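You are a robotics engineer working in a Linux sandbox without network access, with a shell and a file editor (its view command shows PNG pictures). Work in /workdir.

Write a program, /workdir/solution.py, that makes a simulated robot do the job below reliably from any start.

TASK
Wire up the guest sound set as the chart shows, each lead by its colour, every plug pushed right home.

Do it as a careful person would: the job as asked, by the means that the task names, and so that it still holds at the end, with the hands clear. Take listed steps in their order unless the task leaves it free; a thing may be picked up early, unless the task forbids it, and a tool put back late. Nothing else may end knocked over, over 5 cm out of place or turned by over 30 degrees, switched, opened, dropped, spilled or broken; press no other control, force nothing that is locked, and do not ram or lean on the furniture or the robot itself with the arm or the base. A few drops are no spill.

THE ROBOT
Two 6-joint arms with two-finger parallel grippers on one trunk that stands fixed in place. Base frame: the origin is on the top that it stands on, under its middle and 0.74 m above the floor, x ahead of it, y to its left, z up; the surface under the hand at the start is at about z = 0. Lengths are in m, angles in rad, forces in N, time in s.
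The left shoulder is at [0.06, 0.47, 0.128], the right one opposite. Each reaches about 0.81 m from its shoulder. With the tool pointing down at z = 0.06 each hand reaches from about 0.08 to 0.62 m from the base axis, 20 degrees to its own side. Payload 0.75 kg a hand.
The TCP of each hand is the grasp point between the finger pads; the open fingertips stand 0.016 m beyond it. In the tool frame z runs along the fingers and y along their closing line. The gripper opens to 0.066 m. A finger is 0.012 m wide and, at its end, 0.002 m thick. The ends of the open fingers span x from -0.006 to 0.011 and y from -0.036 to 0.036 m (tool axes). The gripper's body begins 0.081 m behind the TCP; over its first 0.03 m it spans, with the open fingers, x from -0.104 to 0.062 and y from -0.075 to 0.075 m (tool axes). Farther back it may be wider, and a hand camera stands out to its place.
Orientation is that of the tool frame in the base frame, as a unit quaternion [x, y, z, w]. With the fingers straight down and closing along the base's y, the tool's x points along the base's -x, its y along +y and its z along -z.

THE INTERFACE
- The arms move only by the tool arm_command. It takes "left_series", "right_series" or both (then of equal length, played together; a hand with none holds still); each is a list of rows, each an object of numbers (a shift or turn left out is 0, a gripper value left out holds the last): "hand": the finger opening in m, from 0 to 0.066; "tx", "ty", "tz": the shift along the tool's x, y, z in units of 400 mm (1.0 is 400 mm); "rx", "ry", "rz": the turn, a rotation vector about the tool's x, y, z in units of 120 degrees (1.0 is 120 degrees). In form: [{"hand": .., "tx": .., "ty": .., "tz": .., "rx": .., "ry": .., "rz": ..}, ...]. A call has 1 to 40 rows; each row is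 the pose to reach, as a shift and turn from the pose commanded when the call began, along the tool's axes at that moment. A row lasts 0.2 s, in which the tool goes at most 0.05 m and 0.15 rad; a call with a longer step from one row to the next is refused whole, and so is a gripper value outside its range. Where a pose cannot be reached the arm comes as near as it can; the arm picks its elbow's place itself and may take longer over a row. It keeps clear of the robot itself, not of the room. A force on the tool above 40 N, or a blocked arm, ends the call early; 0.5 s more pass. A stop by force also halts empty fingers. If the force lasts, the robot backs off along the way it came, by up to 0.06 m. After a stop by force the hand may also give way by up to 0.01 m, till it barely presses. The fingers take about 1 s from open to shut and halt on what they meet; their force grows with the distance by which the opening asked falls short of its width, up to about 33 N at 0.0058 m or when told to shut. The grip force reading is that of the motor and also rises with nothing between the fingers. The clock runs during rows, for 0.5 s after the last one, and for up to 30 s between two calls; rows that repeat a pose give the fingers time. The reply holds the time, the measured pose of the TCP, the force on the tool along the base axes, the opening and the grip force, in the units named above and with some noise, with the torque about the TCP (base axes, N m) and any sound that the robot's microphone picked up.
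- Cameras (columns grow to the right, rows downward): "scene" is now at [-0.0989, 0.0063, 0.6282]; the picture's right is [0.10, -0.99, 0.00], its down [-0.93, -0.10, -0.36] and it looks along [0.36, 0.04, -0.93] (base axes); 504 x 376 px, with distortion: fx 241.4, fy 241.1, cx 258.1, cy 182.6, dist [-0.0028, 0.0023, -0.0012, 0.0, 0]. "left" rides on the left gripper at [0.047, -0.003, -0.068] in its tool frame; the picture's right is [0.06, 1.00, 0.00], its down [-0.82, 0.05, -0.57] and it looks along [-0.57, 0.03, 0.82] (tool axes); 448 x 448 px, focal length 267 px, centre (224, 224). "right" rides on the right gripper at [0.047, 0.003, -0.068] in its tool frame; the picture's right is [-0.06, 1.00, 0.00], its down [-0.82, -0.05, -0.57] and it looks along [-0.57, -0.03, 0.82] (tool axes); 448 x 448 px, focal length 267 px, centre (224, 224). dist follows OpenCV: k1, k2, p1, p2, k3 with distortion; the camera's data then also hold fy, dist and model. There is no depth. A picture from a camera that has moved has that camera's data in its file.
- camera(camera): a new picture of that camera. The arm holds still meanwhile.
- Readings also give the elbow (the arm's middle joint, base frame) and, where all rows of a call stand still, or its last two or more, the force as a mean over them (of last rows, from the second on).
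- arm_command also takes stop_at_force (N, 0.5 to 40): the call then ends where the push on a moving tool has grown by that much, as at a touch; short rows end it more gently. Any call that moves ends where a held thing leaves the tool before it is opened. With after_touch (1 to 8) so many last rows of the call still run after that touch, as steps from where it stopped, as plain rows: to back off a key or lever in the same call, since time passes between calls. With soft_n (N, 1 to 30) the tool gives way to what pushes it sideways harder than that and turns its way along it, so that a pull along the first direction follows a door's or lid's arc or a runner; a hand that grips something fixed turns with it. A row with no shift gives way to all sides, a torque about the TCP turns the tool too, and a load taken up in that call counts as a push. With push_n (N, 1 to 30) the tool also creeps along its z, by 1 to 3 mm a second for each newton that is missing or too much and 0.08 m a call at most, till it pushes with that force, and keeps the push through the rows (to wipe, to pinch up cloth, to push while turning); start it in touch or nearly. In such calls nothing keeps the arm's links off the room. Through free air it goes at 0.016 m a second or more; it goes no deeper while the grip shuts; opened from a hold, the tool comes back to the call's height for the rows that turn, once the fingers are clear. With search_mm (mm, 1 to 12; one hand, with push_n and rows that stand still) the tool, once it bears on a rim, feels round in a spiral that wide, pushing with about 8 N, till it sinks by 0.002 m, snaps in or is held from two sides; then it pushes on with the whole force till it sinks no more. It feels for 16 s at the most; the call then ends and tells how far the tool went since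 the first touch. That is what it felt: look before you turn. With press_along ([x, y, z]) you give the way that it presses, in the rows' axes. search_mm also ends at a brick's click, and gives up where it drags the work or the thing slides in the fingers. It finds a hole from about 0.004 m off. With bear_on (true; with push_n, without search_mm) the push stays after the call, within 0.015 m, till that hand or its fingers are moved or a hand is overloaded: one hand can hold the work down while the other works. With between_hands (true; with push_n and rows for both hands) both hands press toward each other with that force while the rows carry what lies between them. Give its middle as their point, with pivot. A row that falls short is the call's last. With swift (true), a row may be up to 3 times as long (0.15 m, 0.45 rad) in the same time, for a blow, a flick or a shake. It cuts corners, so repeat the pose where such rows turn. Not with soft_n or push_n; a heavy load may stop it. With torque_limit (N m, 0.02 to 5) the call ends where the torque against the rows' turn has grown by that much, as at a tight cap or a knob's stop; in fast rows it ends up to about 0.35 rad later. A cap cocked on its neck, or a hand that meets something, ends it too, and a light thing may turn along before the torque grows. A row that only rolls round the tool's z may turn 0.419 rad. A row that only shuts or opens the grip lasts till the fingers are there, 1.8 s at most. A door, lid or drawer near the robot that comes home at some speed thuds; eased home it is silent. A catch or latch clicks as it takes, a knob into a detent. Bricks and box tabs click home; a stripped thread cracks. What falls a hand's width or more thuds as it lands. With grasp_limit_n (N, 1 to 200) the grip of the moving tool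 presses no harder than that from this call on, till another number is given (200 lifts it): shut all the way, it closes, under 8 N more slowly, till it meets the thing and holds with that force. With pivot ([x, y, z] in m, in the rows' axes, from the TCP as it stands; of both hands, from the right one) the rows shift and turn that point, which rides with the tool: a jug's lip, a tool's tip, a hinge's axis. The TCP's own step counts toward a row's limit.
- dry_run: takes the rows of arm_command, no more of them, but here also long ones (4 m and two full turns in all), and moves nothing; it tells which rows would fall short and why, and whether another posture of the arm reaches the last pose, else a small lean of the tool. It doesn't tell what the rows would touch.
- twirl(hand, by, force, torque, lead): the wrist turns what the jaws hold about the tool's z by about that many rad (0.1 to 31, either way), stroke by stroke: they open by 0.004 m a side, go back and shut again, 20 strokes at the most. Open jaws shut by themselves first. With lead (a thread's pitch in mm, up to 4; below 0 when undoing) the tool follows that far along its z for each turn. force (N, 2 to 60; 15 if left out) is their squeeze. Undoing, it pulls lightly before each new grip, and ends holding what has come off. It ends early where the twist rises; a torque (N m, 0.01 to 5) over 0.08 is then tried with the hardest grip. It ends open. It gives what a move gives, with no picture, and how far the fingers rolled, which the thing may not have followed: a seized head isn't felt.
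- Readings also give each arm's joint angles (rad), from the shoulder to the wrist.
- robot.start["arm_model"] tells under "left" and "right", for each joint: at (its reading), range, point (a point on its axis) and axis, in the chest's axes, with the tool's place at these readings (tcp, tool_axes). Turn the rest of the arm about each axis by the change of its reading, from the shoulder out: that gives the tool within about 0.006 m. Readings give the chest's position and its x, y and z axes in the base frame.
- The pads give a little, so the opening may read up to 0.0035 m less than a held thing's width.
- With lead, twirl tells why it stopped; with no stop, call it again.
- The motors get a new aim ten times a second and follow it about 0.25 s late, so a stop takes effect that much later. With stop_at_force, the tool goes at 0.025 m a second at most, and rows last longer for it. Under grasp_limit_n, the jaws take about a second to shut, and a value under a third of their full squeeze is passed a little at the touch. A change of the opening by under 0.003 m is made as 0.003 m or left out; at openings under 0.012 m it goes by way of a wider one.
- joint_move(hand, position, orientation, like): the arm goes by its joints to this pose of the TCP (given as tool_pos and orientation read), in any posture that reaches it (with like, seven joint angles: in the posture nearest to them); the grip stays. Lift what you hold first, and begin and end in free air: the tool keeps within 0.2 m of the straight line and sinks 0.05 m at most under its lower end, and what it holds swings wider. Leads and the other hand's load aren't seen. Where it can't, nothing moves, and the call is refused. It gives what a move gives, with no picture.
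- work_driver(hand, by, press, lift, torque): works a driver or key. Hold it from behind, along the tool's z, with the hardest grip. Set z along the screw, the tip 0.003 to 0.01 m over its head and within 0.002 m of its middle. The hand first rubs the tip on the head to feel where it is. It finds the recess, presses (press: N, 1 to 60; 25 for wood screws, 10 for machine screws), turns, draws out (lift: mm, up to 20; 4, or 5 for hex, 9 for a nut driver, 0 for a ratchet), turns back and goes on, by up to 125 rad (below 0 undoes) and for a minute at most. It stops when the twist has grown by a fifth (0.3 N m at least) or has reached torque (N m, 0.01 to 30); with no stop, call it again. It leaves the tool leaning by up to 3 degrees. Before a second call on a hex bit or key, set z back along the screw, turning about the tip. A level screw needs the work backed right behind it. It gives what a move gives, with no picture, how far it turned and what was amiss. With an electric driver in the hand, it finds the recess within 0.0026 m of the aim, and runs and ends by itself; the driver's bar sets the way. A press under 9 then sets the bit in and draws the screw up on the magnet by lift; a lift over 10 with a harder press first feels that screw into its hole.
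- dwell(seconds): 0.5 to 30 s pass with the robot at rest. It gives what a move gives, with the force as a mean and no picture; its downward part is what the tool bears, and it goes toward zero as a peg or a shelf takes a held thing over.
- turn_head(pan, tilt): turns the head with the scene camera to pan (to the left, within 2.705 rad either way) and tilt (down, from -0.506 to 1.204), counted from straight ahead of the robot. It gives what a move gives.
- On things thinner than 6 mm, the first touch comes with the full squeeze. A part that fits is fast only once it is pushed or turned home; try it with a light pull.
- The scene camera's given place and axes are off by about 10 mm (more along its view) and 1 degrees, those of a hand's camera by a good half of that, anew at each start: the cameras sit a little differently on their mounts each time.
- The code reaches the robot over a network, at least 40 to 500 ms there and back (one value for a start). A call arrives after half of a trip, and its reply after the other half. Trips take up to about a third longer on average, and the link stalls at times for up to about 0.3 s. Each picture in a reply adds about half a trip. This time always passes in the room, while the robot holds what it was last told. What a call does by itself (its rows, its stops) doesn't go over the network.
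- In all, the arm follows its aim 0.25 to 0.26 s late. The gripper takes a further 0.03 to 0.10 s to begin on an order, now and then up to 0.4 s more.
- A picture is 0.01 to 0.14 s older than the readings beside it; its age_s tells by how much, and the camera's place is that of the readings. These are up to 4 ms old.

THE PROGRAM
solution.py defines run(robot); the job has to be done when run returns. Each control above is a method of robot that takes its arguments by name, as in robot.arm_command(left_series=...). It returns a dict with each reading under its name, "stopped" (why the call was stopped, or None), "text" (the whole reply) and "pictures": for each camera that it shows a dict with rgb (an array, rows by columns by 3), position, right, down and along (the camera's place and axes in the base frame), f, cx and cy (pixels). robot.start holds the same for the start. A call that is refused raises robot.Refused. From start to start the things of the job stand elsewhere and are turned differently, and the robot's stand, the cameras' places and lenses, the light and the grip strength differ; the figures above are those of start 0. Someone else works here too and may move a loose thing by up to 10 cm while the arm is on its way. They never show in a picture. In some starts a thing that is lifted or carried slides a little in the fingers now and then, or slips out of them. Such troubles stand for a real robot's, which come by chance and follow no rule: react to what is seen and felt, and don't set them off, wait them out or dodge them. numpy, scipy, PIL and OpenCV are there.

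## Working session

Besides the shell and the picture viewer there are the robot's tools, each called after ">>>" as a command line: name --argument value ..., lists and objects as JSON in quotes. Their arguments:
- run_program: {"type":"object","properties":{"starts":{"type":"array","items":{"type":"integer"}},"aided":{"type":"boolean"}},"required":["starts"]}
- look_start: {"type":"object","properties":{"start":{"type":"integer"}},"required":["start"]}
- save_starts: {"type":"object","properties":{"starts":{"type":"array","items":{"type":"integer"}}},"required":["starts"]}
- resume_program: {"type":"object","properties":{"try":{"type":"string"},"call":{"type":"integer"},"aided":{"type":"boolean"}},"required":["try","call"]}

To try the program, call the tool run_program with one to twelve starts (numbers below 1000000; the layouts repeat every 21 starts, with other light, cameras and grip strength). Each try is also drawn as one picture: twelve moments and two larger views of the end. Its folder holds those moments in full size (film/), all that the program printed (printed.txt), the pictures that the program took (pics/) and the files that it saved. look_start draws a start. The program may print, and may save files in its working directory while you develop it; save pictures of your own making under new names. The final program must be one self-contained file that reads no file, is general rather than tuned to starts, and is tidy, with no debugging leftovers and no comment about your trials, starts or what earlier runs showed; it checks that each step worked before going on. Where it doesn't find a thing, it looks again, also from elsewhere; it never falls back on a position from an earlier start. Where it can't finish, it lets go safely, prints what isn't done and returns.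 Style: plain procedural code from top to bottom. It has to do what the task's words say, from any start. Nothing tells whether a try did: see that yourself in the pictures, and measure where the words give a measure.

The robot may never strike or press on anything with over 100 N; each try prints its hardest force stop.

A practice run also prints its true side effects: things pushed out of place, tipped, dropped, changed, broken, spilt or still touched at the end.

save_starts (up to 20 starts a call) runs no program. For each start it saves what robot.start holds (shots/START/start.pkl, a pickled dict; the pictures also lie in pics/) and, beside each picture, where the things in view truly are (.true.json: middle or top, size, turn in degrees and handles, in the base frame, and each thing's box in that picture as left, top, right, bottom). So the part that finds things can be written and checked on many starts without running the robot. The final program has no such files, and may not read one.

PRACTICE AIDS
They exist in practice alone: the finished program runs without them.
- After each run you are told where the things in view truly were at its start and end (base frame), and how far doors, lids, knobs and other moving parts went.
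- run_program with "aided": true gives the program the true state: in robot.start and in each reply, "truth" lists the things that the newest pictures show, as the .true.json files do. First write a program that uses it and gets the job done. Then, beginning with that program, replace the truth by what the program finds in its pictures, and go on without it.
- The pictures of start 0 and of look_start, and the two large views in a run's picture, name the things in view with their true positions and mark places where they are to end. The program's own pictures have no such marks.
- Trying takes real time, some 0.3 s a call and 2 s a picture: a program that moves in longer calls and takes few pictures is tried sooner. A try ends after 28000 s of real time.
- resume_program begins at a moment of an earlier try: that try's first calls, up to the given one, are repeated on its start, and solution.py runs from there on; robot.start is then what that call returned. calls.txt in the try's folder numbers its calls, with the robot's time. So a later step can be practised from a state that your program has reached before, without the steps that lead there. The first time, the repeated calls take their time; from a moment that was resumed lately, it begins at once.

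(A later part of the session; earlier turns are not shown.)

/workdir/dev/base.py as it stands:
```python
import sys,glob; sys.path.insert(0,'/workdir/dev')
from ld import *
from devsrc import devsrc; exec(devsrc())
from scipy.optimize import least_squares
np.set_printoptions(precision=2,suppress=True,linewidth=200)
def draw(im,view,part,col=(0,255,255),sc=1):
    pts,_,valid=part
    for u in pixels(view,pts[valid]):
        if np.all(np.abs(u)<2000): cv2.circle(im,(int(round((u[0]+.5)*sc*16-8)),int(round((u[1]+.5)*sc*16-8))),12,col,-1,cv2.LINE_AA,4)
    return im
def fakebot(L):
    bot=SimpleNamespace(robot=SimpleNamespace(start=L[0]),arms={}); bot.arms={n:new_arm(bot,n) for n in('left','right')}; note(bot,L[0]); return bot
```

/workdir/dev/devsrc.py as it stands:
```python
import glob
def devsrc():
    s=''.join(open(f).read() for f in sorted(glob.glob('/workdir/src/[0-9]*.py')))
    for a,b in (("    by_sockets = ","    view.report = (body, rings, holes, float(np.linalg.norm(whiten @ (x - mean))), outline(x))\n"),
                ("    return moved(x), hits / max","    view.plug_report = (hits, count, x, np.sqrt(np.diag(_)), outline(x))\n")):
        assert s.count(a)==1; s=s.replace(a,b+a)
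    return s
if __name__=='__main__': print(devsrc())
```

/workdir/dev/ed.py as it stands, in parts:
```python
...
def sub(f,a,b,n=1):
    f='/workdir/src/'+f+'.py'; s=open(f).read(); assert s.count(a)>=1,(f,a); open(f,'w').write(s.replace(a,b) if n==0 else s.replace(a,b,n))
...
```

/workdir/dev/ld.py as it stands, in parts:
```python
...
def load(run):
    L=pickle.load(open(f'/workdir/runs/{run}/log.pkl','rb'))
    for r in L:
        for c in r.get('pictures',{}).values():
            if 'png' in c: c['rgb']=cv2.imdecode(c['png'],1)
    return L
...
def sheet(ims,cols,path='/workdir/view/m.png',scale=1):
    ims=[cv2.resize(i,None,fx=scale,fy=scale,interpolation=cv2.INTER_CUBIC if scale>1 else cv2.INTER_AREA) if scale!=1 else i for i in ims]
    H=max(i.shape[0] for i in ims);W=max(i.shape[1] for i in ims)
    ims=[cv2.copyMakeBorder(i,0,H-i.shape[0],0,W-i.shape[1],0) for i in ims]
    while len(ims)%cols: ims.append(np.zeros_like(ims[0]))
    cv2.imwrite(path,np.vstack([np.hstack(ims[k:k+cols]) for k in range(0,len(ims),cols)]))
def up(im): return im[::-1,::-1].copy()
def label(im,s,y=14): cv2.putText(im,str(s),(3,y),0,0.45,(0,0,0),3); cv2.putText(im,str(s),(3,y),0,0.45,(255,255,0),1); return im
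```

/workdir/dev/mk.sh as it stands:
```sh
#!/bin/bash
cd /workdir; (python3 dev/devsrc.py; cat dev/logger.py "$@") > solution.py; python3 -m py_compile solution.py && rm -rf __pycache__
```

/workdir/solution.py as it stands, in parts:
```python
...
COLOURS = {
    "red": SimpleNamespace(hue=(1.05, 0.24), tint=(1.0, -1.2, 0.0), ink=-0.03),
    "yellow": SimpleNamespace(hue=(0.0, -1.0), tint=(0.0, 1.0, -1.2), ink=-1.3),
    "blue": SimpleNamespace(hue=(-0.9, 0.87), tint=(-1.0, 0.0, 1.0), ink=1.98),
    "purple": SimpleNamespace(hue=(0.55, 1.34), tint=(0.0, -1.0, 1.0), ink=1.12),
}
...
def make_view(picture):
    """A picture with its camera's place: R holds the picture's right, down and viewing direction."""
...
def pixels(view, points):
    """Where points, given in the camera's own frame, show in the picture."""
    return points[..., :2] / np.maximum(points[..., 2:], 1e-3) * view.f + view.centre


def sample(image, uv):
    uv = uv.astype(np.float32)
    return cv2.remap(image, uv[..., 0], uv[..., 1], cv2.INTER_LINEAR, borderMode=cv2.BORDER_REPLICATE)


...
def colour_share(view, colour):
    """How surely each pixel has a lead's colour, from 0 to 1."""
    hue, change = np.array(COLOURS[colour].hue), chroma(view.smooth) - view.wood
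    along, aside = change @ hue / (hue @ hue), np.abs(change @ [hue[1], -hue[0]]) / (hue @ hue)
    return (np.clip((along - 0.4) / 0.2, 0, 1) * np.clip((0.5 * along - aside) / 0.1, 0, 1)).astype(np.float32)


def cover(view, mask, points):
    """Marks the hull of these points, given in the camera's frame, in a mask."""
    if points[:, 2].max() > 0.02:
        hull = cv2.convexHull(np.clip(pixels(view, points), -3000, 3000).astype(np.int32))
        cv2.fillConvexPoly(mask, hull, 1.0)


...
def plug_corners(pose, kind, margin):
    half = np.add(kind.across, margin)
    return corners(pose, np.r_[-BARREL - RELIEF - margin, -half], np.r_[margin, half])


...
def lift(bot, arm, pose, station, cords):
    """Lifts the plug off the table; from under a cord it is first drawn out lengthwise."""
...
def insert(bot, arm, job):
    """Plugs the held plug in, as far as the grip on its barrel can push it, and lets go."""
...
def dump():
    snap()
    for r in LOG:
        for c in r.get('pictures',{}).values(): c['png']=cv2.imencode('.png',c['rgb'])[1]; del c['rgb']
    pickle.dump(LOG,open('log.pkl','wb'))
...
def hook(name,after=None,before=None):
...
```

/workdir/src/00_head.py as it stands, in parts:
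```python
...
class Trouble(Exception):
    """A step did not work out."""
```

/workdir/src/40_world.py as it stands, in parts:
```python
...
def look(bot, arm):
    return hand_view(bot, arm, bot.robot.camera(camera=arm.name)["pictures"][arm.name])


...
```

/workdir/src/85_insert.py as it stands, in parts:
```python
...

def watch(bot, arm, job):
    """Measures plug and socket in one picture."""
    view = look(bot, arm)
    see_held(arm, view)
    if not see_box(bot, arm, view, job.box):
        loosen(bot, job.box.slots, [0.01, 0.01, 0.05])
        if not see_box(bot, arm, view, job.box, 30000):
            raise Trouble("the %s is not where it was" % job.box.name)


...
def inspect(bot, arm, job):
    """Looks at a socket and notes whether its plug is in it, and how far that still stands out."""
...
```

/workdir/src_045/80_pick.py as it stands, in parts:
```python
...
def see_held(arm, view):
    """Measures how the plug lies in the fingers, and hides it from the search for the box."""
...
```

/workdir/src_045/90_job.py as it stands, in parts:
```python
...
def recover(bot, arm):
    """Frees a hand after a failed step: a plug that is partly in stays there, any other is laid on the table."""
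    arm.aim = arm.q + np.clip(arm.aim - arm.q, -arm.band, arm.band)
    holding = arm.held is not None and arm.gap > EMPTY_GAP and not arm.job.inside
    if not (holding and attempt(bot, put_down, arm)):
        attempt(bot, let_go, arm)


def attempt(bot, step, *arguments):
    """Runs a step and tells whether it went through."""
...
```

View /workdir/view/m.png

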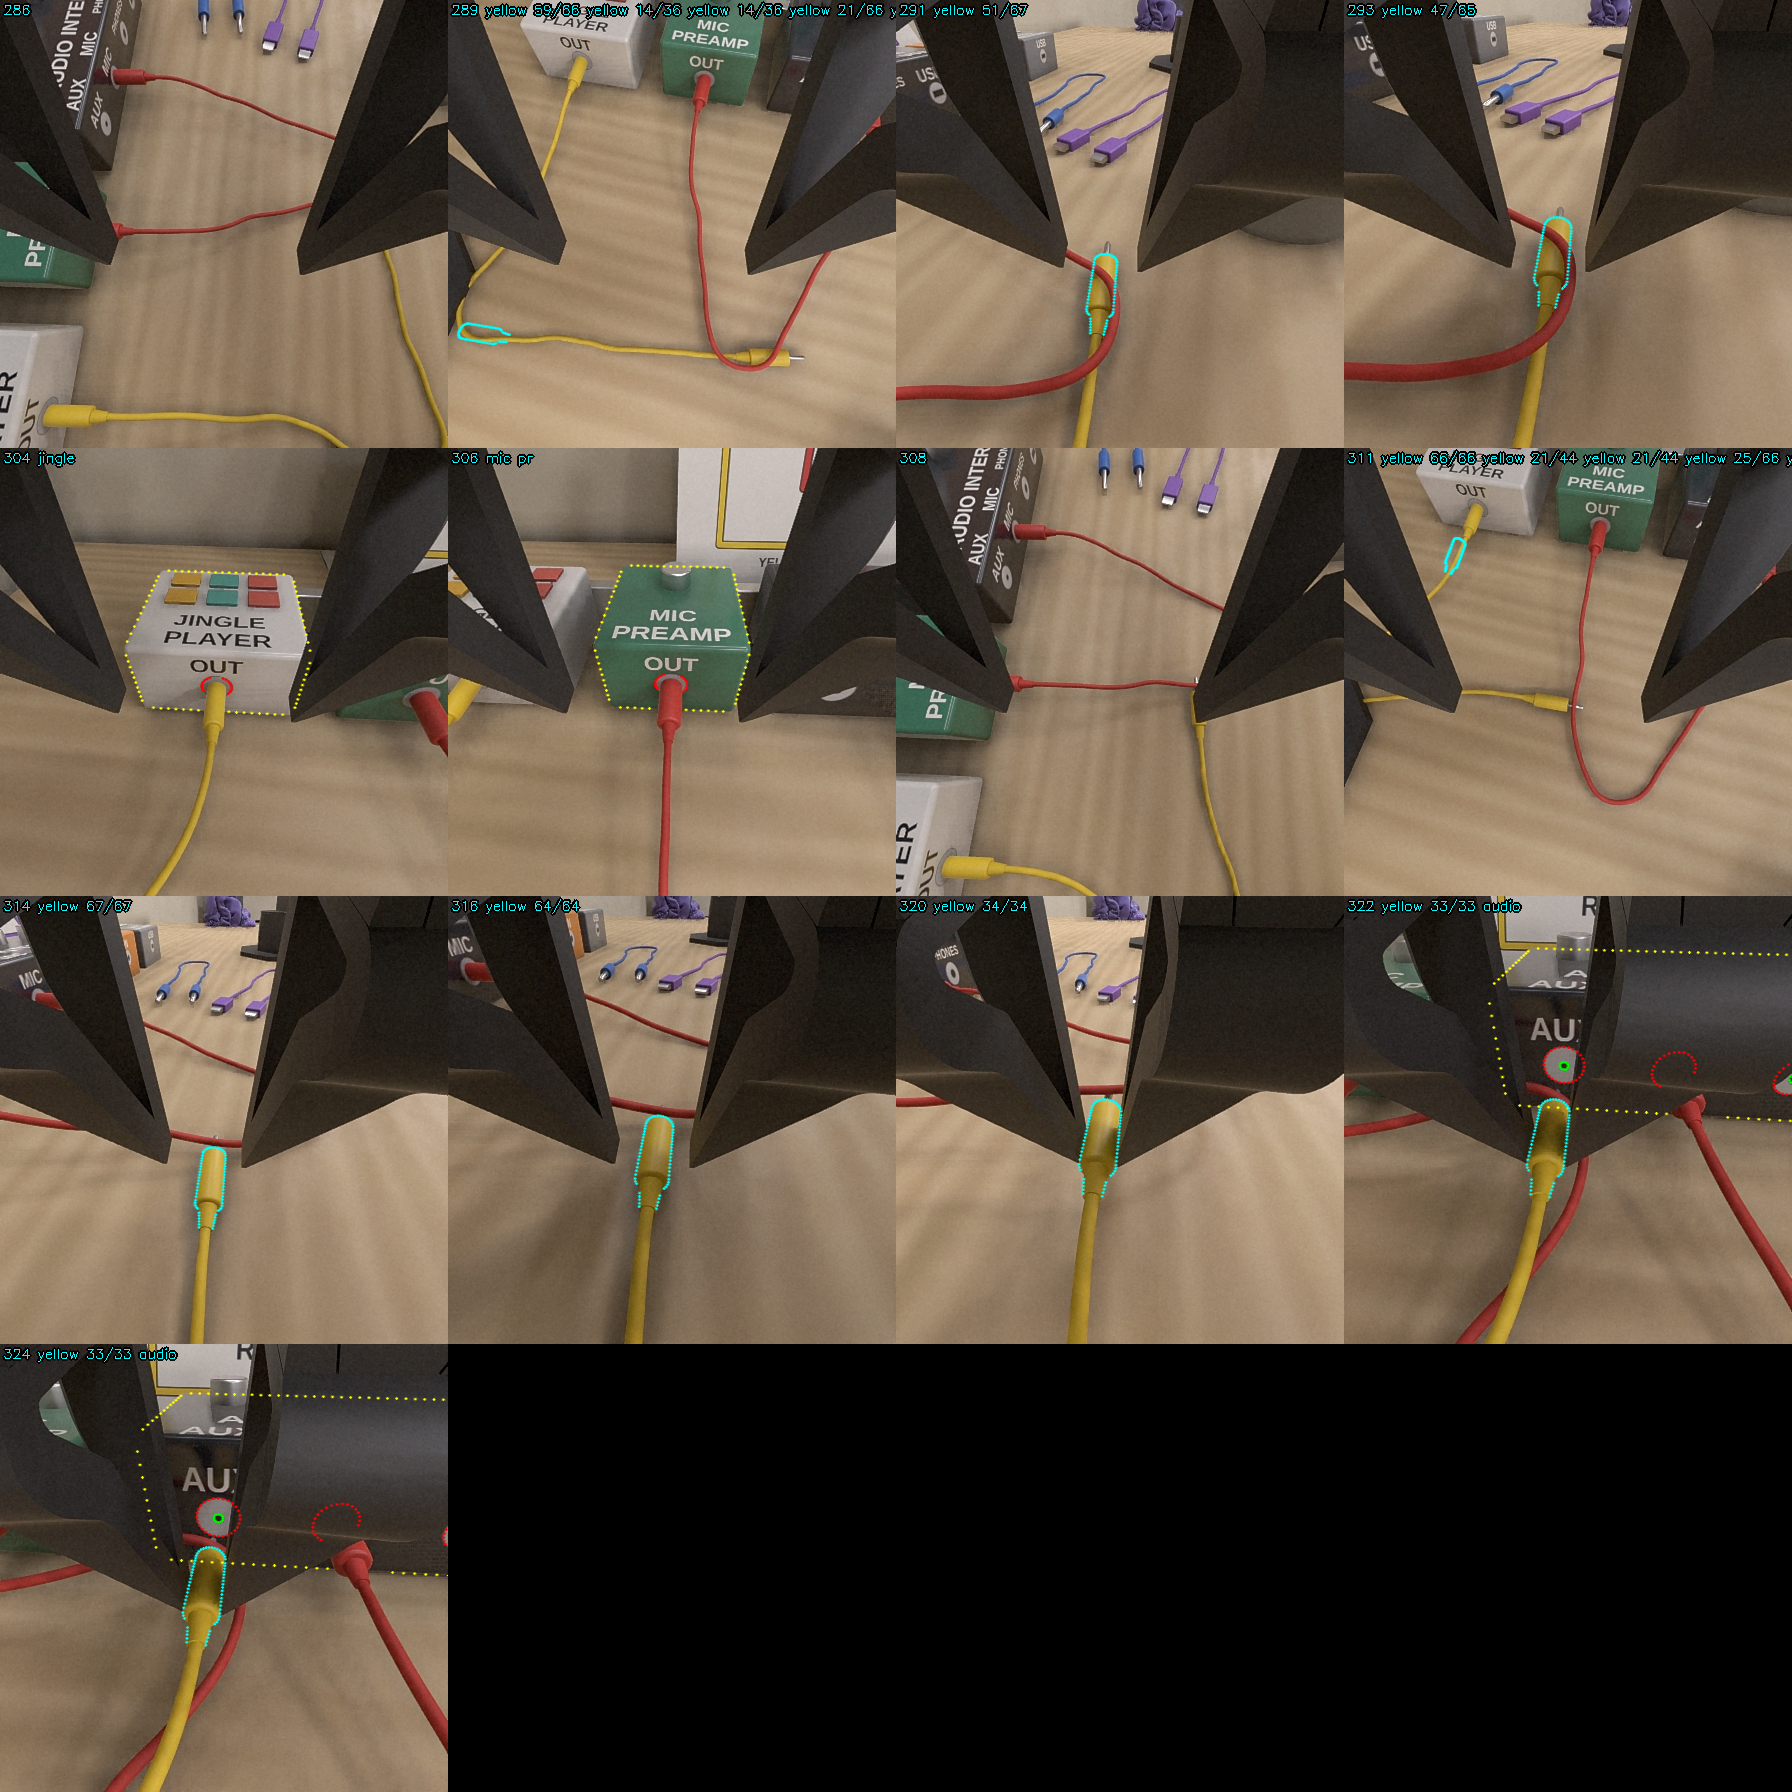

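```bash
cd /workdir; cat > /tmp/t.py <<'E'
exec(open('/workdir/dev/base.py').read())
for r in load('051_start930016'):
    if r.get('n') in list(range(295,302))+list(range(317,323)): print(r['n'],r['call'],np.array(r['left_tool_pos'])*1000,len(r.get('args',{}).get('left_series',[])),[k for k in r if k not in('pictures',)][:0])
L=load('051_start930016'); r=[r for r in L if r.get('n')==322][0]; print(r.keys(), r['view'].keys())
E
python3 /tmp/t.py; sed -n 1,78p dev/logger.py | cut -c1-260; sed -n '/^def ways_out/,/^def park/p' src/60_room.py; python3 dev/show.py 051_start930016 4 3.0 crop 150 150 300 300 314 316 320 322
```

```text
295 arm_command [ 86.2 113.1  23.6] 2 []
296 arm_command [ 86.  111.4  23.6] 1 []
297 arm_command [ 72.3 158.3  52.2] 9 []
298 arm_command [148.2 216.2  32. ] 7 []
299 arm_command [148.5 216.6  23.2] 2 []
300 arm_command [148.  217.5  22.9] 1 []
301 arm_command [147.5 224.   44.9] 3 []
317 arm_command [148.6 215.   22.4] 2 []
318 arm_command [144.4 214.6  22.4] 1 []
319 arm_command [142.8 220.4  46.3] 4 []
import pickle, time, traceback, functools, copy
BOT=[]; BASE=[0]
np.set_printoptions(precision=1, suppress=True, linewidth=200)
LOG=[]; DBG=open('dbg.txt','w')
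def dbg(*a): print('[%d]'%(len(LOG)-1+BASE[0]),*a,file=DBG,flush=True)
class Spy:
    def __init__(s,robot):
        s._r=robot; s.Refused=robot.Refused; s.truth=robot.start.get('truth'); s.n=0
        s.start={k:v for k,v in robot.start.items() if k!='truth'}; LOG.append(dict(robot.start,call='start'))
    def __getattr__(s,name):
        if name.startswith('__'): raise AttributeError(name)
        def f(**kw):
            snap(); s.n+=1
            try: r=getattr(s._r,name)(**kw)
            except s.Refused as e: dbg('REFUSED',name,str(e)[:200]); raise
            LOG.append(dict(r,call=name,args=kw,n=s.n+BASE[0]))
            if 'truth' in r: s.truth=r['truth']
            if r.get('stopped'): dbg('STOP',r['stopped'][:110])
            if r.get('heard'): dbg('HEARD',r['heard'])
            for l in r.get('text','').split('\n'):
                if 'lean' in l or 'short' in l: dbg('TEXT',l[:160])
            return r
        return f
def snap():
    if not BOT: return
    b=BOT[0]; o=b.overview
    if o is not None and not hasattr(o,'small'): o.small=dict(png=cv2.imencode('.png',o.rgb.astype('u1'))[1],hid=cv2.imencode('.png',o.hidden.astype('u1'))[1],**{k:getattr(o,k) for k in('f','centre','p','R','wood')})
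    memo={id(b.robot):None}
    if o is not None: memo[id(o)]=o.small
    LOG[-1]['bot']=copy.deepcopy(b,memo)
def dump():
    snap()
    for r in LOG:
        for c in r.get('pictures',{}).values(): c['png']=cv2.imencode('.png',c['rgb'])[1]; del c['rgb']
    pickle.dump(LOG,open('log.pkl','wb'))
def keep(view,tag):
    r=[r for r in LOG if r.get('pictures')][-1]; r['tag']=(r.get('tag','')+' '+tag).strip(); r['view']={k:v for k,v in vars(view).items() if k in('report','plug_report','p','R','wood')}
def hook(name,after=None,before=None):
    if name not in globals(): return
    f=globals()[name]
    def g(*a,**k):
        if before: before(*a,**k)
        try: r=f(*a,**k)
        except Trouble as e:
            if not hasattr(e,'told'): dbg('TROUBLE in',name,e); e.told=1
            raise
        if after: after(r,*a,**k)
        return r
    globals()[name]=g
def _box(r,bot,arm,view,box,*a,**k):
    keep(view,box.name[:6]+('' if r else ' FAIL')); view.box_ok=r
    if arm.held is None or not r: dbg('see_box',box.name,r,view.report[:3],'%.1f'%view.report[3],bot.state[box.slots]*[1000,1000,57.3])
hook('see_box',_box)
hook('fit_plug',lambda r,view,colour,*a,**k:keep(view,'%s %d/%d'%(colour,*view.plug_report[:2])))
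hook('seat',before=lambda bot,arm,box:dbg('SEAT',box.name))
hook('press',lambda r,bot,arm,along,force,*a,**k:dbg(' press',force,arm.p*1000,arm.force))
hook('travel',lambda r,*a,**k: r is None and dbg('NO ROUTE')); hook('survey')
def _tr(bot,name):
    return [(np.array(t['centre'])*1000,t.get('yaw'),t.get('tilt')) for t in (bot.robot.truth or []) if t['name']==name]
def _held(arm):
    c=arm.held[1].T@(PAD-arm.held[0]); return 'st %.1f dep %.1f tilt %.1f yaw %.1f roll %.1f gap %.1f'%(c[0]*1e3,-c[2]*1e3,np.degrees(np.arcsin(arm.held[1][2,0])),np.degrees(arm.held[1][1,0]),np.degrees(arm.held[1][1,2]),arm.gap*1e3)
def _pose(p): return 'None' if p is None else '%s h%.0f p%.0f'%(p[0]*1000,np.degrees(heading_of(p[1][:,0])),np.degrees(p[1][2,0]))
hook('find_plugs',lambda r,*a,**k:dbg(' find',[('%.2f'%s,_pose(p)) for s,p in r]))
hook('seek',lambda r,bot,arm,job,*a:dbg('SEEK',job.colour,job.box.name,_pose(r)))
hook('fit_lying',lambda r,view,*a:dbg('  lying',_pose(r),view.plug_report[:2]))
hook('plan_grasp',lambda r,bot,arm,kind,pose,cords,*a:dbg('  grasp %s st %.0f gap %.0f tilt %.0f lean %.0f floor %.1f turn %.0f cords %d'%('firm' if r.firm else 'MOVE',r.station*1e3,r.gap*1e3,np.degrees(r.tilt),np.degrees(r.lean),r.floor*1e3,r.turn,len(cords))
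hook('settle',lambda r,bot,arm,pose,*a:dbg('  settled',(tool_pose(bot,arm)[0]-pose[0])*1000,arm.force))
hook('close_on',lambda r,bot,arm,*a:dbg('  closed',_held(arm)))
hook('grab',lambda r,bot,arm,*a:dbg('  HELD',_held(arm) if arm.held else 'PINCH let go',r))
hook('put_down',lambda r,*a:dbg('PUT DOWN',r*1e3))
def _watch(r,bot,arm,job):
    v=[x for x in LOG if x.get('view')][-1]['view']
    dbg('  watch tip',tip_of(bot,arm,job)*1000,np.degrees(turn_of(socket_pose(bot,job.box,job.y)[1].T@held_pose(bot,arm)[1])),_held(arm),v['plug_report'][:2],v['report'][:3],'F',arm.force)
hook('watch',_watch)
hook('press',lambda r,bot,arm,*a,**k: arm.held is not None and dbg('     tip',tip_of(bot,arm,arm.job)*1000,np.degrees(turn_of(socket_pose(bot,arm.job.box,arm.job.y)[1].T@held_pose(bot,arm)[1]))))
def _insp(r,bot,arm,job):
    s=socket_pose(bot,job.box,job.y)[0]*1000; T=[t for t in _tr(bot,job.colour+' plug') if np.linalg.norm(t[0]-s)<50]
    dbg('INSPECT',job.colour,job.box.name,job.inside,'out %.1f'%(job.out*1e3),[x for x in LOG if x.get('view')][-1]['view']['plug_report'][:2],T,_tr(bot,job.box.name))
def ways_out(bot, arm, q, points, height):
    """Joint angles in the open, at least this high, to which a straight way leads from q."""
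    p, R = forward(arm, q)[:2]
    rise, found = max(0.0, height - p[2]), []
    margin = min(0.008, room_at(bot, (p, R), points) - 0.002)
    upright = tool_axes(heading_of(R[:, 1]) - np.pi / 2, -0.17)
    top, ahead, inward = p + rise * UP, level(0.0), level(-arm.side * np.pi / 2)
    for pose in ((top, R), (p - rise * R[:, 2], R), (top - 0.02 * ahead, R), (top, upright),
                 (top + 0.025 * unit(p * [1, 1, 0]), R), (top - 0.02 * ahead + 0.03 * inward, upright),
                 (top + 0.04 * ahead + 0.04 * inward, upright), (top + 0.08 * inward, upright), swung_up(arm, q, rise)):
        if len(found) < 2 and room_at(bot, pose, points) >= 0.012 and passable(bot, arm, q, [pose], points, margin):
            found.append(joint_path(arm, q, [pose])[-1])
    return found


def find_route(bot, arm, goal, points, heights):
    """Poses that lead up, across and down to the goal with everything clear; or None."""
    start, end = true_joints(bot, arm), posture(arm, goal)
    for height in heights:
        for up in ways_out(bot, arm, start, points, height):
            for down in ways_out(bot, arm, end, points, height):
                first, last = forward(arm, up)[:2], forward(arm, down)[:2]
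                middle = np.clip((first[0] + last[0]) / 2, [0.18, -0.25, height], [0.25, 0.25, height])
                neutral = [[(p, tool_axes(heading_of(p - arm.point[0]), 0.0))]
                           for p in (middle, np.array([0.2, 0.15 * arm.side, height]))]
                for via in [[], [(middle, first[1])], [(middle, last[1])]] + neutral:
                    if passable(bot, arm, up, via + [last], points, 0.01):
                        return [first] + via + [last, goal]
    return None


def travel(bot, arm, goals, grip, margin=0.01):
    """Goes to the first of the goals that has room and a free way; returns it, or None. With no grip, it carries a plug."""
    points = arm_points(arm, arm.gap if grip is None else grip)
    for goal in goals:
        route = fits(bot, arm, goal, points, margin) and find_route(bot, arm, goal, points, TRAVEL_HEIGHTS[grip is None])
        if route:
            if not move(bot, arm, route, grip, wait=1):
                raise Trouble("the %s arm was stopped on its way" % arm.name)
            return goal
    return None


def park(bot, arm):Traceback (most recent call last):
  File "/tmp/t.py", line 3, in <module>
    if r.get('n') in list(range(295,302))+list(range(317,323)): print(r['n'],r['call'],np.array(r['left_tool_pos'])*1000,len(r.get('args',{}).get('left_series',[])),[k for k in r if k not in('pictures',)][:0])
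                                                                                                ~^^^^^^^^^^^^^^^^^
KeyError: 'left_tool_pos'
```

View /workdir/view/m.png

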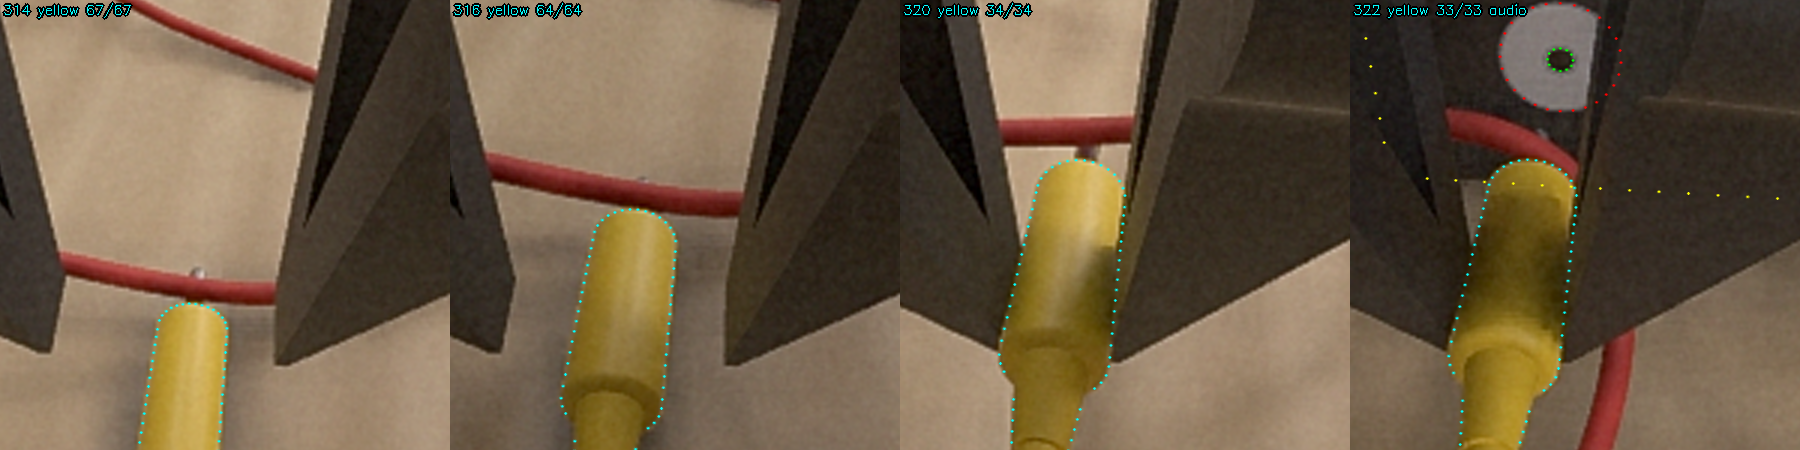

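```bash
cd /workdir; cat > /tmp/t.py <<'E'
import sys,os; sys.path.insert(0,'/workdir/dev')
from ld import load
import numpy as np
run='051_start930016'; L=load(run); os.chdir('/tmp/rp')
G={}; exec(open(f'/workdir/runs/{run}/solution.py').read(),G); G['dump']=lambda:0; G['snap']=lambda:0
class R:
    Refused=Exception; start=L[0]; n=0
    def __getattr__(s,name):
        def f(**k):
            if s.n>=319: os._exit(0)
            s.n+=1; assert L[s.n]['call']==name,(s.n,name); return L[s.n]
        return f
r=R(); lift=G['lift']; pas=G['passable']
def mylift(bot,arm,pose,station,cords):
    if r.n>300:
        o=G['within'](cords,-0.04,arm.job.kind.pin,0.002); a=G['within'](cords,-0.07,0.04,0.002); print(r.n,len(o),o[:,0]*1e3,len(a),np.unique(np.round(a[:,0]*1e3)),np.unique(np.round(a[:,1]*1e3,2)),flush=True)
        G['passable']=lambda *a:(print('passable',pas(*a),flush=True),pas(*a))[1]
    lift(bot,arm,pose,station,cords); G['passable']=pas
G['lift']=mylift
G['run'](r)
E
python3 /tmp/t.py
cat > dev/t_hook.py <<'E'
exec(open('/workdir/dev/base.py').read())
import pickle
from multiprocessing import Pool
def one(d):
    out=[]
    try: L=load(d.split('/')[-1])
    except Exception as e: return out
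    for r in L:
        b=r.get('bot')
        if r.get('call')!='camera' or b is None: continue
        (cam,c),=r['pictures'].items()
        if cam=='scene': continue
        arm=b.arms[cam]
        if arm.held is None or arm.job is None or arm.job.inside or arm.job.colour not in r.get('tag',''): continue
        v=make_view(c); v.wood=arm.wood; kind=arm.job.kind; eye,axes=arm.mount
        t,R=axes.T@(arm.held[0]-eye),axes.T@arm.held[1]
        x=np.arange(0.0,kind.pin+0.0021,0.001); pts=t+np.c_[x,0*x,0*x+kind.hole[1]]@R.T
        own=np.zeros(v.rgb.shape[:2],'f4'); cover(v,own,plug_corners((t,R),kind,0.0003)); uv=pixels(v,pts)[None]
        vis=sample(own,uv)[0]<0.01
        sh={col:sample(colour_share(v,col),uv)[0] for col in COLOURS}
        u=uv[0,len(x)//2].astype(int); crop=c['rgb'][max(0,u[1]-40):u[1]+40,max(0,u[0]-40):u[0]+40].copy()
        out.append(dict(run=d.split('/')[-1],n=r['n'],colour=arm.job.colour,box=len(r['tag'].split())>2,x=x,vis=vis,sh=sh,crop=crop))
    return out
ds=[d for d in sorted(glob.glob('/workdir/runs/0[45]*')) if d.split('/')[-1][:3] in('041','044','047','049','050','051')]
with Pool(6) as p: A=sum(p.map(one,ds),[])
pickle.dump(A,open('/tmp/hook.pkl','wb')); print(len(ds),len(A))
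E
nproc; time python3 dev/t_hook.py
```

```text
318 25 [ 5.  6.  7. 10. 11. 12.  5.  6.  7. 10. 11. 12.  5.  6.  7. 10. 11. 12.  5.  6.  7. 10. 11. 12. 13.] 25 [ 5.  6.  7. 10. 11. 12. 13.] [-2. -1.  0.  1.]
passable False
passable True
2
51 1871
real	0m40.943s
user	1m3.941s
sys	0m14.966s
```

```bash
cd /workdir; sed -n '/^def room(/,/^def swung_up/p' src/60_room.py; python3 - <<'E'
s=open('/tmp/t.py').read()
s=s.replace("G['passable']=lambda *a:(print('passable',pas(*a),flush=True),pas(*a))[1]","""G['passable']=lambda bot,arm,q,way,pts,m:(print([(round(G['room_at'](bot,G['forward'](arm,x)[:2],pts),4),G['elbow_in'](arm,x),np.round(x,2).tolist()) for x in G['joint_path'](arm,q,way) or []],np.round(q,2),arm.range.T,flush=True),pas(bot,arm,q,way,pts,m))[1]""")
open('/tmp/t2.py','w').write(s)
E
python3 /tmp/t2.py
cat > /tmp/h.py <<'E'
exec(open('/workdir/dev/base.py').read())
import pickle
A=pickle.load(open('/tmp/hook.pkl','rb'))
for a in A:
    f=np.max([s for c,s in a['sh'].items() if c!=a['colour']],0); a['f']=float((f*a['vis']).sum()); a['o']=float((a['sh'][a['colour']]*a['vis']).sum())
for col in COLOURS:
  for box in (0,1):
    v=np.array([[a['f'],a['o'],a['vis'].sum()] for a in A if a['colour']==col and a['box']==box]); print(col,box,len(v),'foreign',np.percentile(v[:,0],[50,90,99,100]),'own',np.percentile(v[:,1],[50,90,99,100]),'vis',np.median(v[:,2]))
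B=sorted(A,key=lambda a:-a['f'])[:32]
sheet([label(cv2.resize(up(a['crop'][...,::-1].copy()),(220,220),interpolation=cv2.INTER_CUBIC),'%s %d %.1f'%(a['run'][:3]+a['run'][9:],a['n'],a['f'])) for a in B],8)
E
python3 /tmp/h.py
```

```text
def room(bot, points):
    """How far the nearest of these points stays from the boxes, the plugs in them, the pole and the arms' feet."""
    x, y, z = points.T
    least = min((np.hypot(x, y) - np.interp(z, [0.058, 0.062, 0.1, 0.11], [0.05, 0.04, 0.04, 0.026])).min(),
                (np.hypot(x - 0.06, np.abs(y) - 0.47) - np.interp(z, [0.02, 0.03], [0.105, 0.07])).min())
    blocks = [(box_pose(bot.state[box.slots]), (front, -box.width / 2, -1.0), (BOX_DEPTH, box.width / 2, top))
              for box in bot.boxes.values() for front, top in ((0.0, box.height), (0.04, 0.08))]
    blocks += [(socket_pose(bot, job.box, job.y), (-0.05, -0.009, -1.0), (0.0, 0.009, 0.007)) for job in bot.jobs if job.inside]
    for (p, R), low, high in blocks:
        local = (points - p) @ R
        beyond = np.maximum(low - local, local - high)
        least = min(least, (np.linalg.norm(np.maximum(beyond, 0), axis=1) + np.minimum(beyond.max(1), 0)).min())
    return least


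def elbow_in(arm, q, more=0.0):
    """The left upper arm must not swing far out to the side, where the wall is."""
    return arm.side < 0 or 0.3 * np.sin(-q[1]) * np.sin(q[0]) + 0.057 * abs(np.cos(q[0])) < ELBOW_ROOM + more


def posture(arm, pose):
    """Joint angles for a pose, or None."""
    away = heading_of(pose[0] - arm.point[0])
    roll = wrap(heading_of(pose[1][:, 1]) - np.pi / 2 - away)
    q = inverse(arm, *pose, np.array([-away * arm.side, 0.1, 1.8, 0.0, 1.2, roll * arm.side]))
    return q if q is not None and elbow_in(arm, q) else None


def room_at(bot, pose, points):
    return room(bot, pose[0] + points @ pose[1].T)


def fits(bot, arm, pose, points, margin):
    return room_at(bot, pose, points) >= margin and posture(arm, pose) is not None


def passable(bot, arm, q, poses, points, margin):
    path = joint_path(arm, q, poses, 0.015)
    return path is not None and all((elbow_in(arm, step, 0.005) or not elbow_in(arm, q))
                                    and room_at(bot, forward(arm, step), points) >= margin for step in path)


def swung_up(arm, q, by):
318 25 [ 5.  6.  7. 10. 11. 12.  5.  6.  7. 10. 11. 12.  5.  6.  7. 10. 11. 12.  5.  6.  7. 10. 11. 12. 13.] 25 [ 5.  6.  7. 10. 11. 12. 13.] [-2. -1.  0.  1.]
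[(np.float64(0.0776), np.True_, [1.16, -0.15, 2.55, 0.19, 0.52, -0.54]), (np.float64(0.0691), np.True_, [1.12, -0.23, 2.62, 0.21, 0.52, -0.6]), (np.float64(0.0628), np.False_, [1.1, -0.33, 2.6, 0.18, 0.65, -0.57])] [ 1.2 -0.1  2.5  0.2  0.5 -0.5] [[-3.1 -1.8  0.  -3.1 -1.8 -3.1]
 [ 3.1  1.2  3.1  3.1  2.2  3.1]]
[(np.float64(0.0868), np.True_, [1.15, -0.24, 2.54, 0.17, 0.62, -0.52])] [ 1.2 -0.1  2.5  0.2  0.5 -0.5] [[-3.1 -1.8  0.  -3.1 -1.8 -3.1]
 [ 3.1  1.2  3.1  3.1  2.2  3.1]]
red 0 113 foreign [0.   0.   0.01 3.2 ] own [0. 0. 0. 0.] vis 27.0
red 1 365 foreign [0. 0. 0. 0.] own [0. 0. 0. 0.] vis 27.0
yellow 0 109 foreign [0.   0.   4.88 6.72] own [0. 0. 0. 0.] vis 10.0
yellow 1 345 foreign [0.   0.   0.28 3.83] own [0.   0.   0.   0.06] vis 11.0
blue 0 103 foreign [0. 0. 0. 0.] own [0. 0. 0. 0.] vis 27.0
blue 1 367 foreign [0. 0. 0. 0.] own [0. 0. 0. 0.] vis 27.0
purple 0 92 foreign [0.   1.11 3.97 5.64] own [0. 0. 0. 0.] vis 7.0
purple 1 377 foreign [0.   0.   0.   3.69] own [0. 0. 0. 0.] vis 7.0
```

View /workdir/view/m.png

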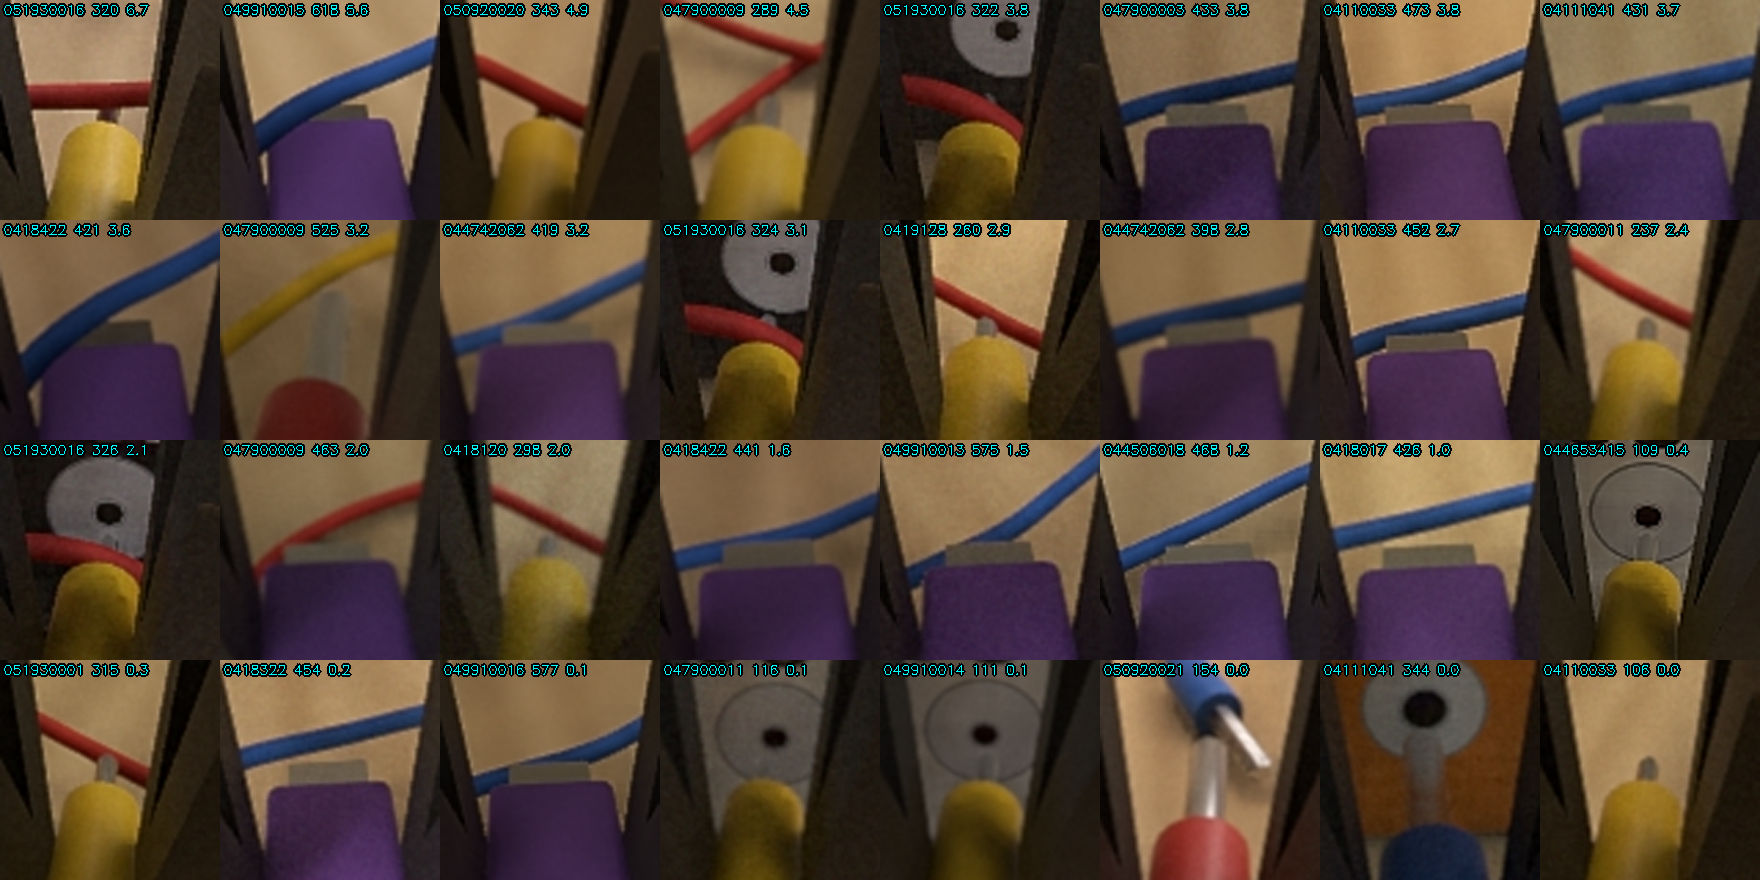

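```bash
cd /workdir; cat > /tmp/e.py <<'E'
import sys; sys.path.insert(0,'/workdir/dev')
from ed import *
sub('85_insert','''def watch(bot, arm, job):
    """Measures plug and socket in one picture."""
    view = look(bot, arm)
    see_held(arm, view)
''','''def cord_on_pin(arm, view):
    """Whether a cord hangs across the held plug's pin, where it would be pinched against the box."""
    kind, (eye, axes), barrel = arm.job.kind, arm.mount, np.zeros_like(view.hidden)
    t, R = axes.T @ (arm.held[0] - eye), axes.T @ arm.held[1]
    cover(view, barrel, plug_corners((t, R), kind, 0.0003))
    ridge = pixels(view, t + kind.hole[1] * R[:, 2] + np.arange(0.0, kind.pin + 0.0021, 0.001)[None, :, None] * R[:, 0])
    coloured = np.max([sample(colour_share(view, colour), ridge) for colour in COLOURS], axis=0)
    return coloured[sample(barrel, ridge) < 0.01].sum() > 1.3


def watch(bot, arm, job):
    """Measures plug and socket in one picture."""
    view = look(bot, arm)
    see_held(arm, view)
    if cord_on_pin(arm, view):
        raise Trouble("a cord hangs on the %s plug's pin" % job.colour)
''')
E
python3 /tmp/e.py; cat > dev/r_hook.py <<'E'
RUN,CALL='051_start930016',320
def STEP(bot):
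    job=[j for j in bot.jobs if j.colour=='yellow' and j.box.name=='audio interface'][0]; arm=job.arm
    if not attempt(bot,insert,arm,job): recover(bot,arm)
    for _ in range(5):
        if not attempt(bot,connect,job): recover(bot,job.arm)
        elif job.home: break
    for j in bot.jobs:
        if j.inside: inspect(bot,j.arm,j)
E
python3 dev/replay.py 051_start930016 320; dev/mk.sh dev/r.py dev/r_hook.py; grep -n "def finger_mask" -A8 src/30_fingers.py
```

```text
19:def finger_mask(view, mount, gap, margin=3):
20-    mask = np.zeros(view.rgb.shape[:2], np.uint8)
21-    for side in (1, -1):
22-        far, toe, heel, near = pixels(view, finger_corners(mount, gap, side))
23-        far, near = toe + 900 * unit(far - toe), heel + 900 * unit(near - heel)
24-        cv2.fillPoly(mask, [np.round([far, toe, heel, near, far + near - toe]).astype(np.int32)], 1)
25-    return cv2.dilate(mask, np.ones((2 * margin + 1,) * 2, np.uint8)).astype(np.float32)
26-
27-
```

>>> resume_program --try "051_start930016" --call 320

```text
start 930016: the program ran to its end; ended at 521 s after 87 calls; force stops 0; side effects: none; picture: runs/052_start930016/film.png
truly, at the start (base frame, m): yellow lead middle [0.128, 0.184, 0.003]; yellow plug middle [0.078, 0.049, 0.006], turned 168.0 degrees; yellow plug middle [0.119, 0.04, 0.006], turned 168.0 degrees; red lead middle [0.231, 0.249, 0.003]; red plug middle [0.223, 0.098, 0.007], turned -175.0 degrees; red plug middle [0.265, 0.101, 0.007], turned -175.0 degrees; blue lead middle [0.241, -0.229, 0.003]; blue plug middle [0.209, -0.08, 0.007], turned 4.0 degrees; blue plug middle [0.251, -0.077, 0.007], turned 4.0 degrees; purple lead middle [0.108, -0.174, 0.003]; purple plug middle [0.128, -0.034, 0.006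], turned -16.0 degrees; purple plug middle [0.168, -0.046, 0.006], turned -16.0 degrees; mic preamp middle [0.38, 0.205, 0.037], turned -90.0 degrees; jingle player middle [0.373, 0.336, 0.032], turned -94.0 degrees; audio interface middle [0.348, 0.017, 0.039], turned -87.0 degrees; headphone amp middle [0.356, -0.185, 0.037], turned -92.0 degrees
truly, at the end (base frame, m): yellow lead middle [0.188, 0.219, 0.013]; yellow plug middle [0.318, 0.101, 0.03], turned -91.0 degrees; yellow plug middle [0.318, 0.334, 0.03], turned -90.0 degrees; red lead middle [0.194, 0.119, 0.012]; red plug middle [0.326, 0.046, 0.03], turned -90.0 degrees; red plug middle [0.326, 0.205, 0.03], turned -89.0 degrees; blue lead middle [0.241, -0.229, 0.003]; blue plug middle [0.209, -0.08, 0.007], turned 4.0 degrees; blue plug middle [0.251, -0.077, 0.007], turned 4.0 degrees; purple lead middle [0.108, -0.174, 0.003]; purple plug middle [0.128, -0.034, 0.006], turned -16.0 degrees; purple plug middle [0.168, -0.046, 0.006], turned -16.0 degrees; audio interface middle [0.381, 0.016, 0.039], turned -90.0 degrees; mic preamp middle [0.381, 0.205, 0.037], turned -90.0 degrees; jingle player middle [0.381, 0.334, 0.032], turned -90.0 degrees; field recorder middle [0.381, -0.314, 0.031], turned -90.0 degrees
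```

```bash
cd /workdir; ls; ls src; wc -l src/*.py; cat dev/mk.sh; ls runs | tail -5
```

```text
dev
final_045.py
pics
runs
shots
solution.py
src
src_024
src_026
src_031
src_034
src_036
src_038
src_044
src_045
start0
view
00_head.py
10_motion.py
20_edges.py
30_fingers.py
40_world.py
50_plugs.py
55_scene.py
57_chart.py
60_room.py
70_boxes.py
80_pick.py
85_insert.py
90_job.py
   63 src/00_head.py
  234 src/10_motion.py
  182 src/20_edges.py
   42 src/30_fingers.py
  102 src/40_world.py
  135 src/50_plugs.py
   57 src/55_scene.py
   56 src/57_chart.py
  131 src/60_room.py
   98 src/70_boxes.py
  278 src/80_pick.py
  158 src/85_insert.py
   71 src/90_job.py
 1607 total
#!/bin/bash
cd /workdir; (python3 dev/devsrc.py; cat dev/logger.py "$@") > solution.py; python3 -m py_compile solution.py && rm -rf __pycache__
051_start930001
051_start930006
051_start930011
051_start930016
052_start930016
```

```bash
cd /workdir; ls runs/052; ls runs/052/* | head -30; cat dev/story.sh
```

```text
#!/bin/bash
cd /workdir; for d in runs/$1_*; do echo == $d $(cat $d/printed.txt) puts $(grep -c PUT $d/dbg.txt) pinch $(grep -c PINCH $d/dbg.txt); grep -E "TROUBLE|SHOVE|STOP|NO ROUTE|THRUST F|REFUSED|CRASH|see_box.*False" $d/dbg.txt | cut -c1-130 | grep -v "hand on something"; donels: cannot access 'runs/052': No such file or directory
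ls: cannot access 'runs/052/*': No such file or directory
```

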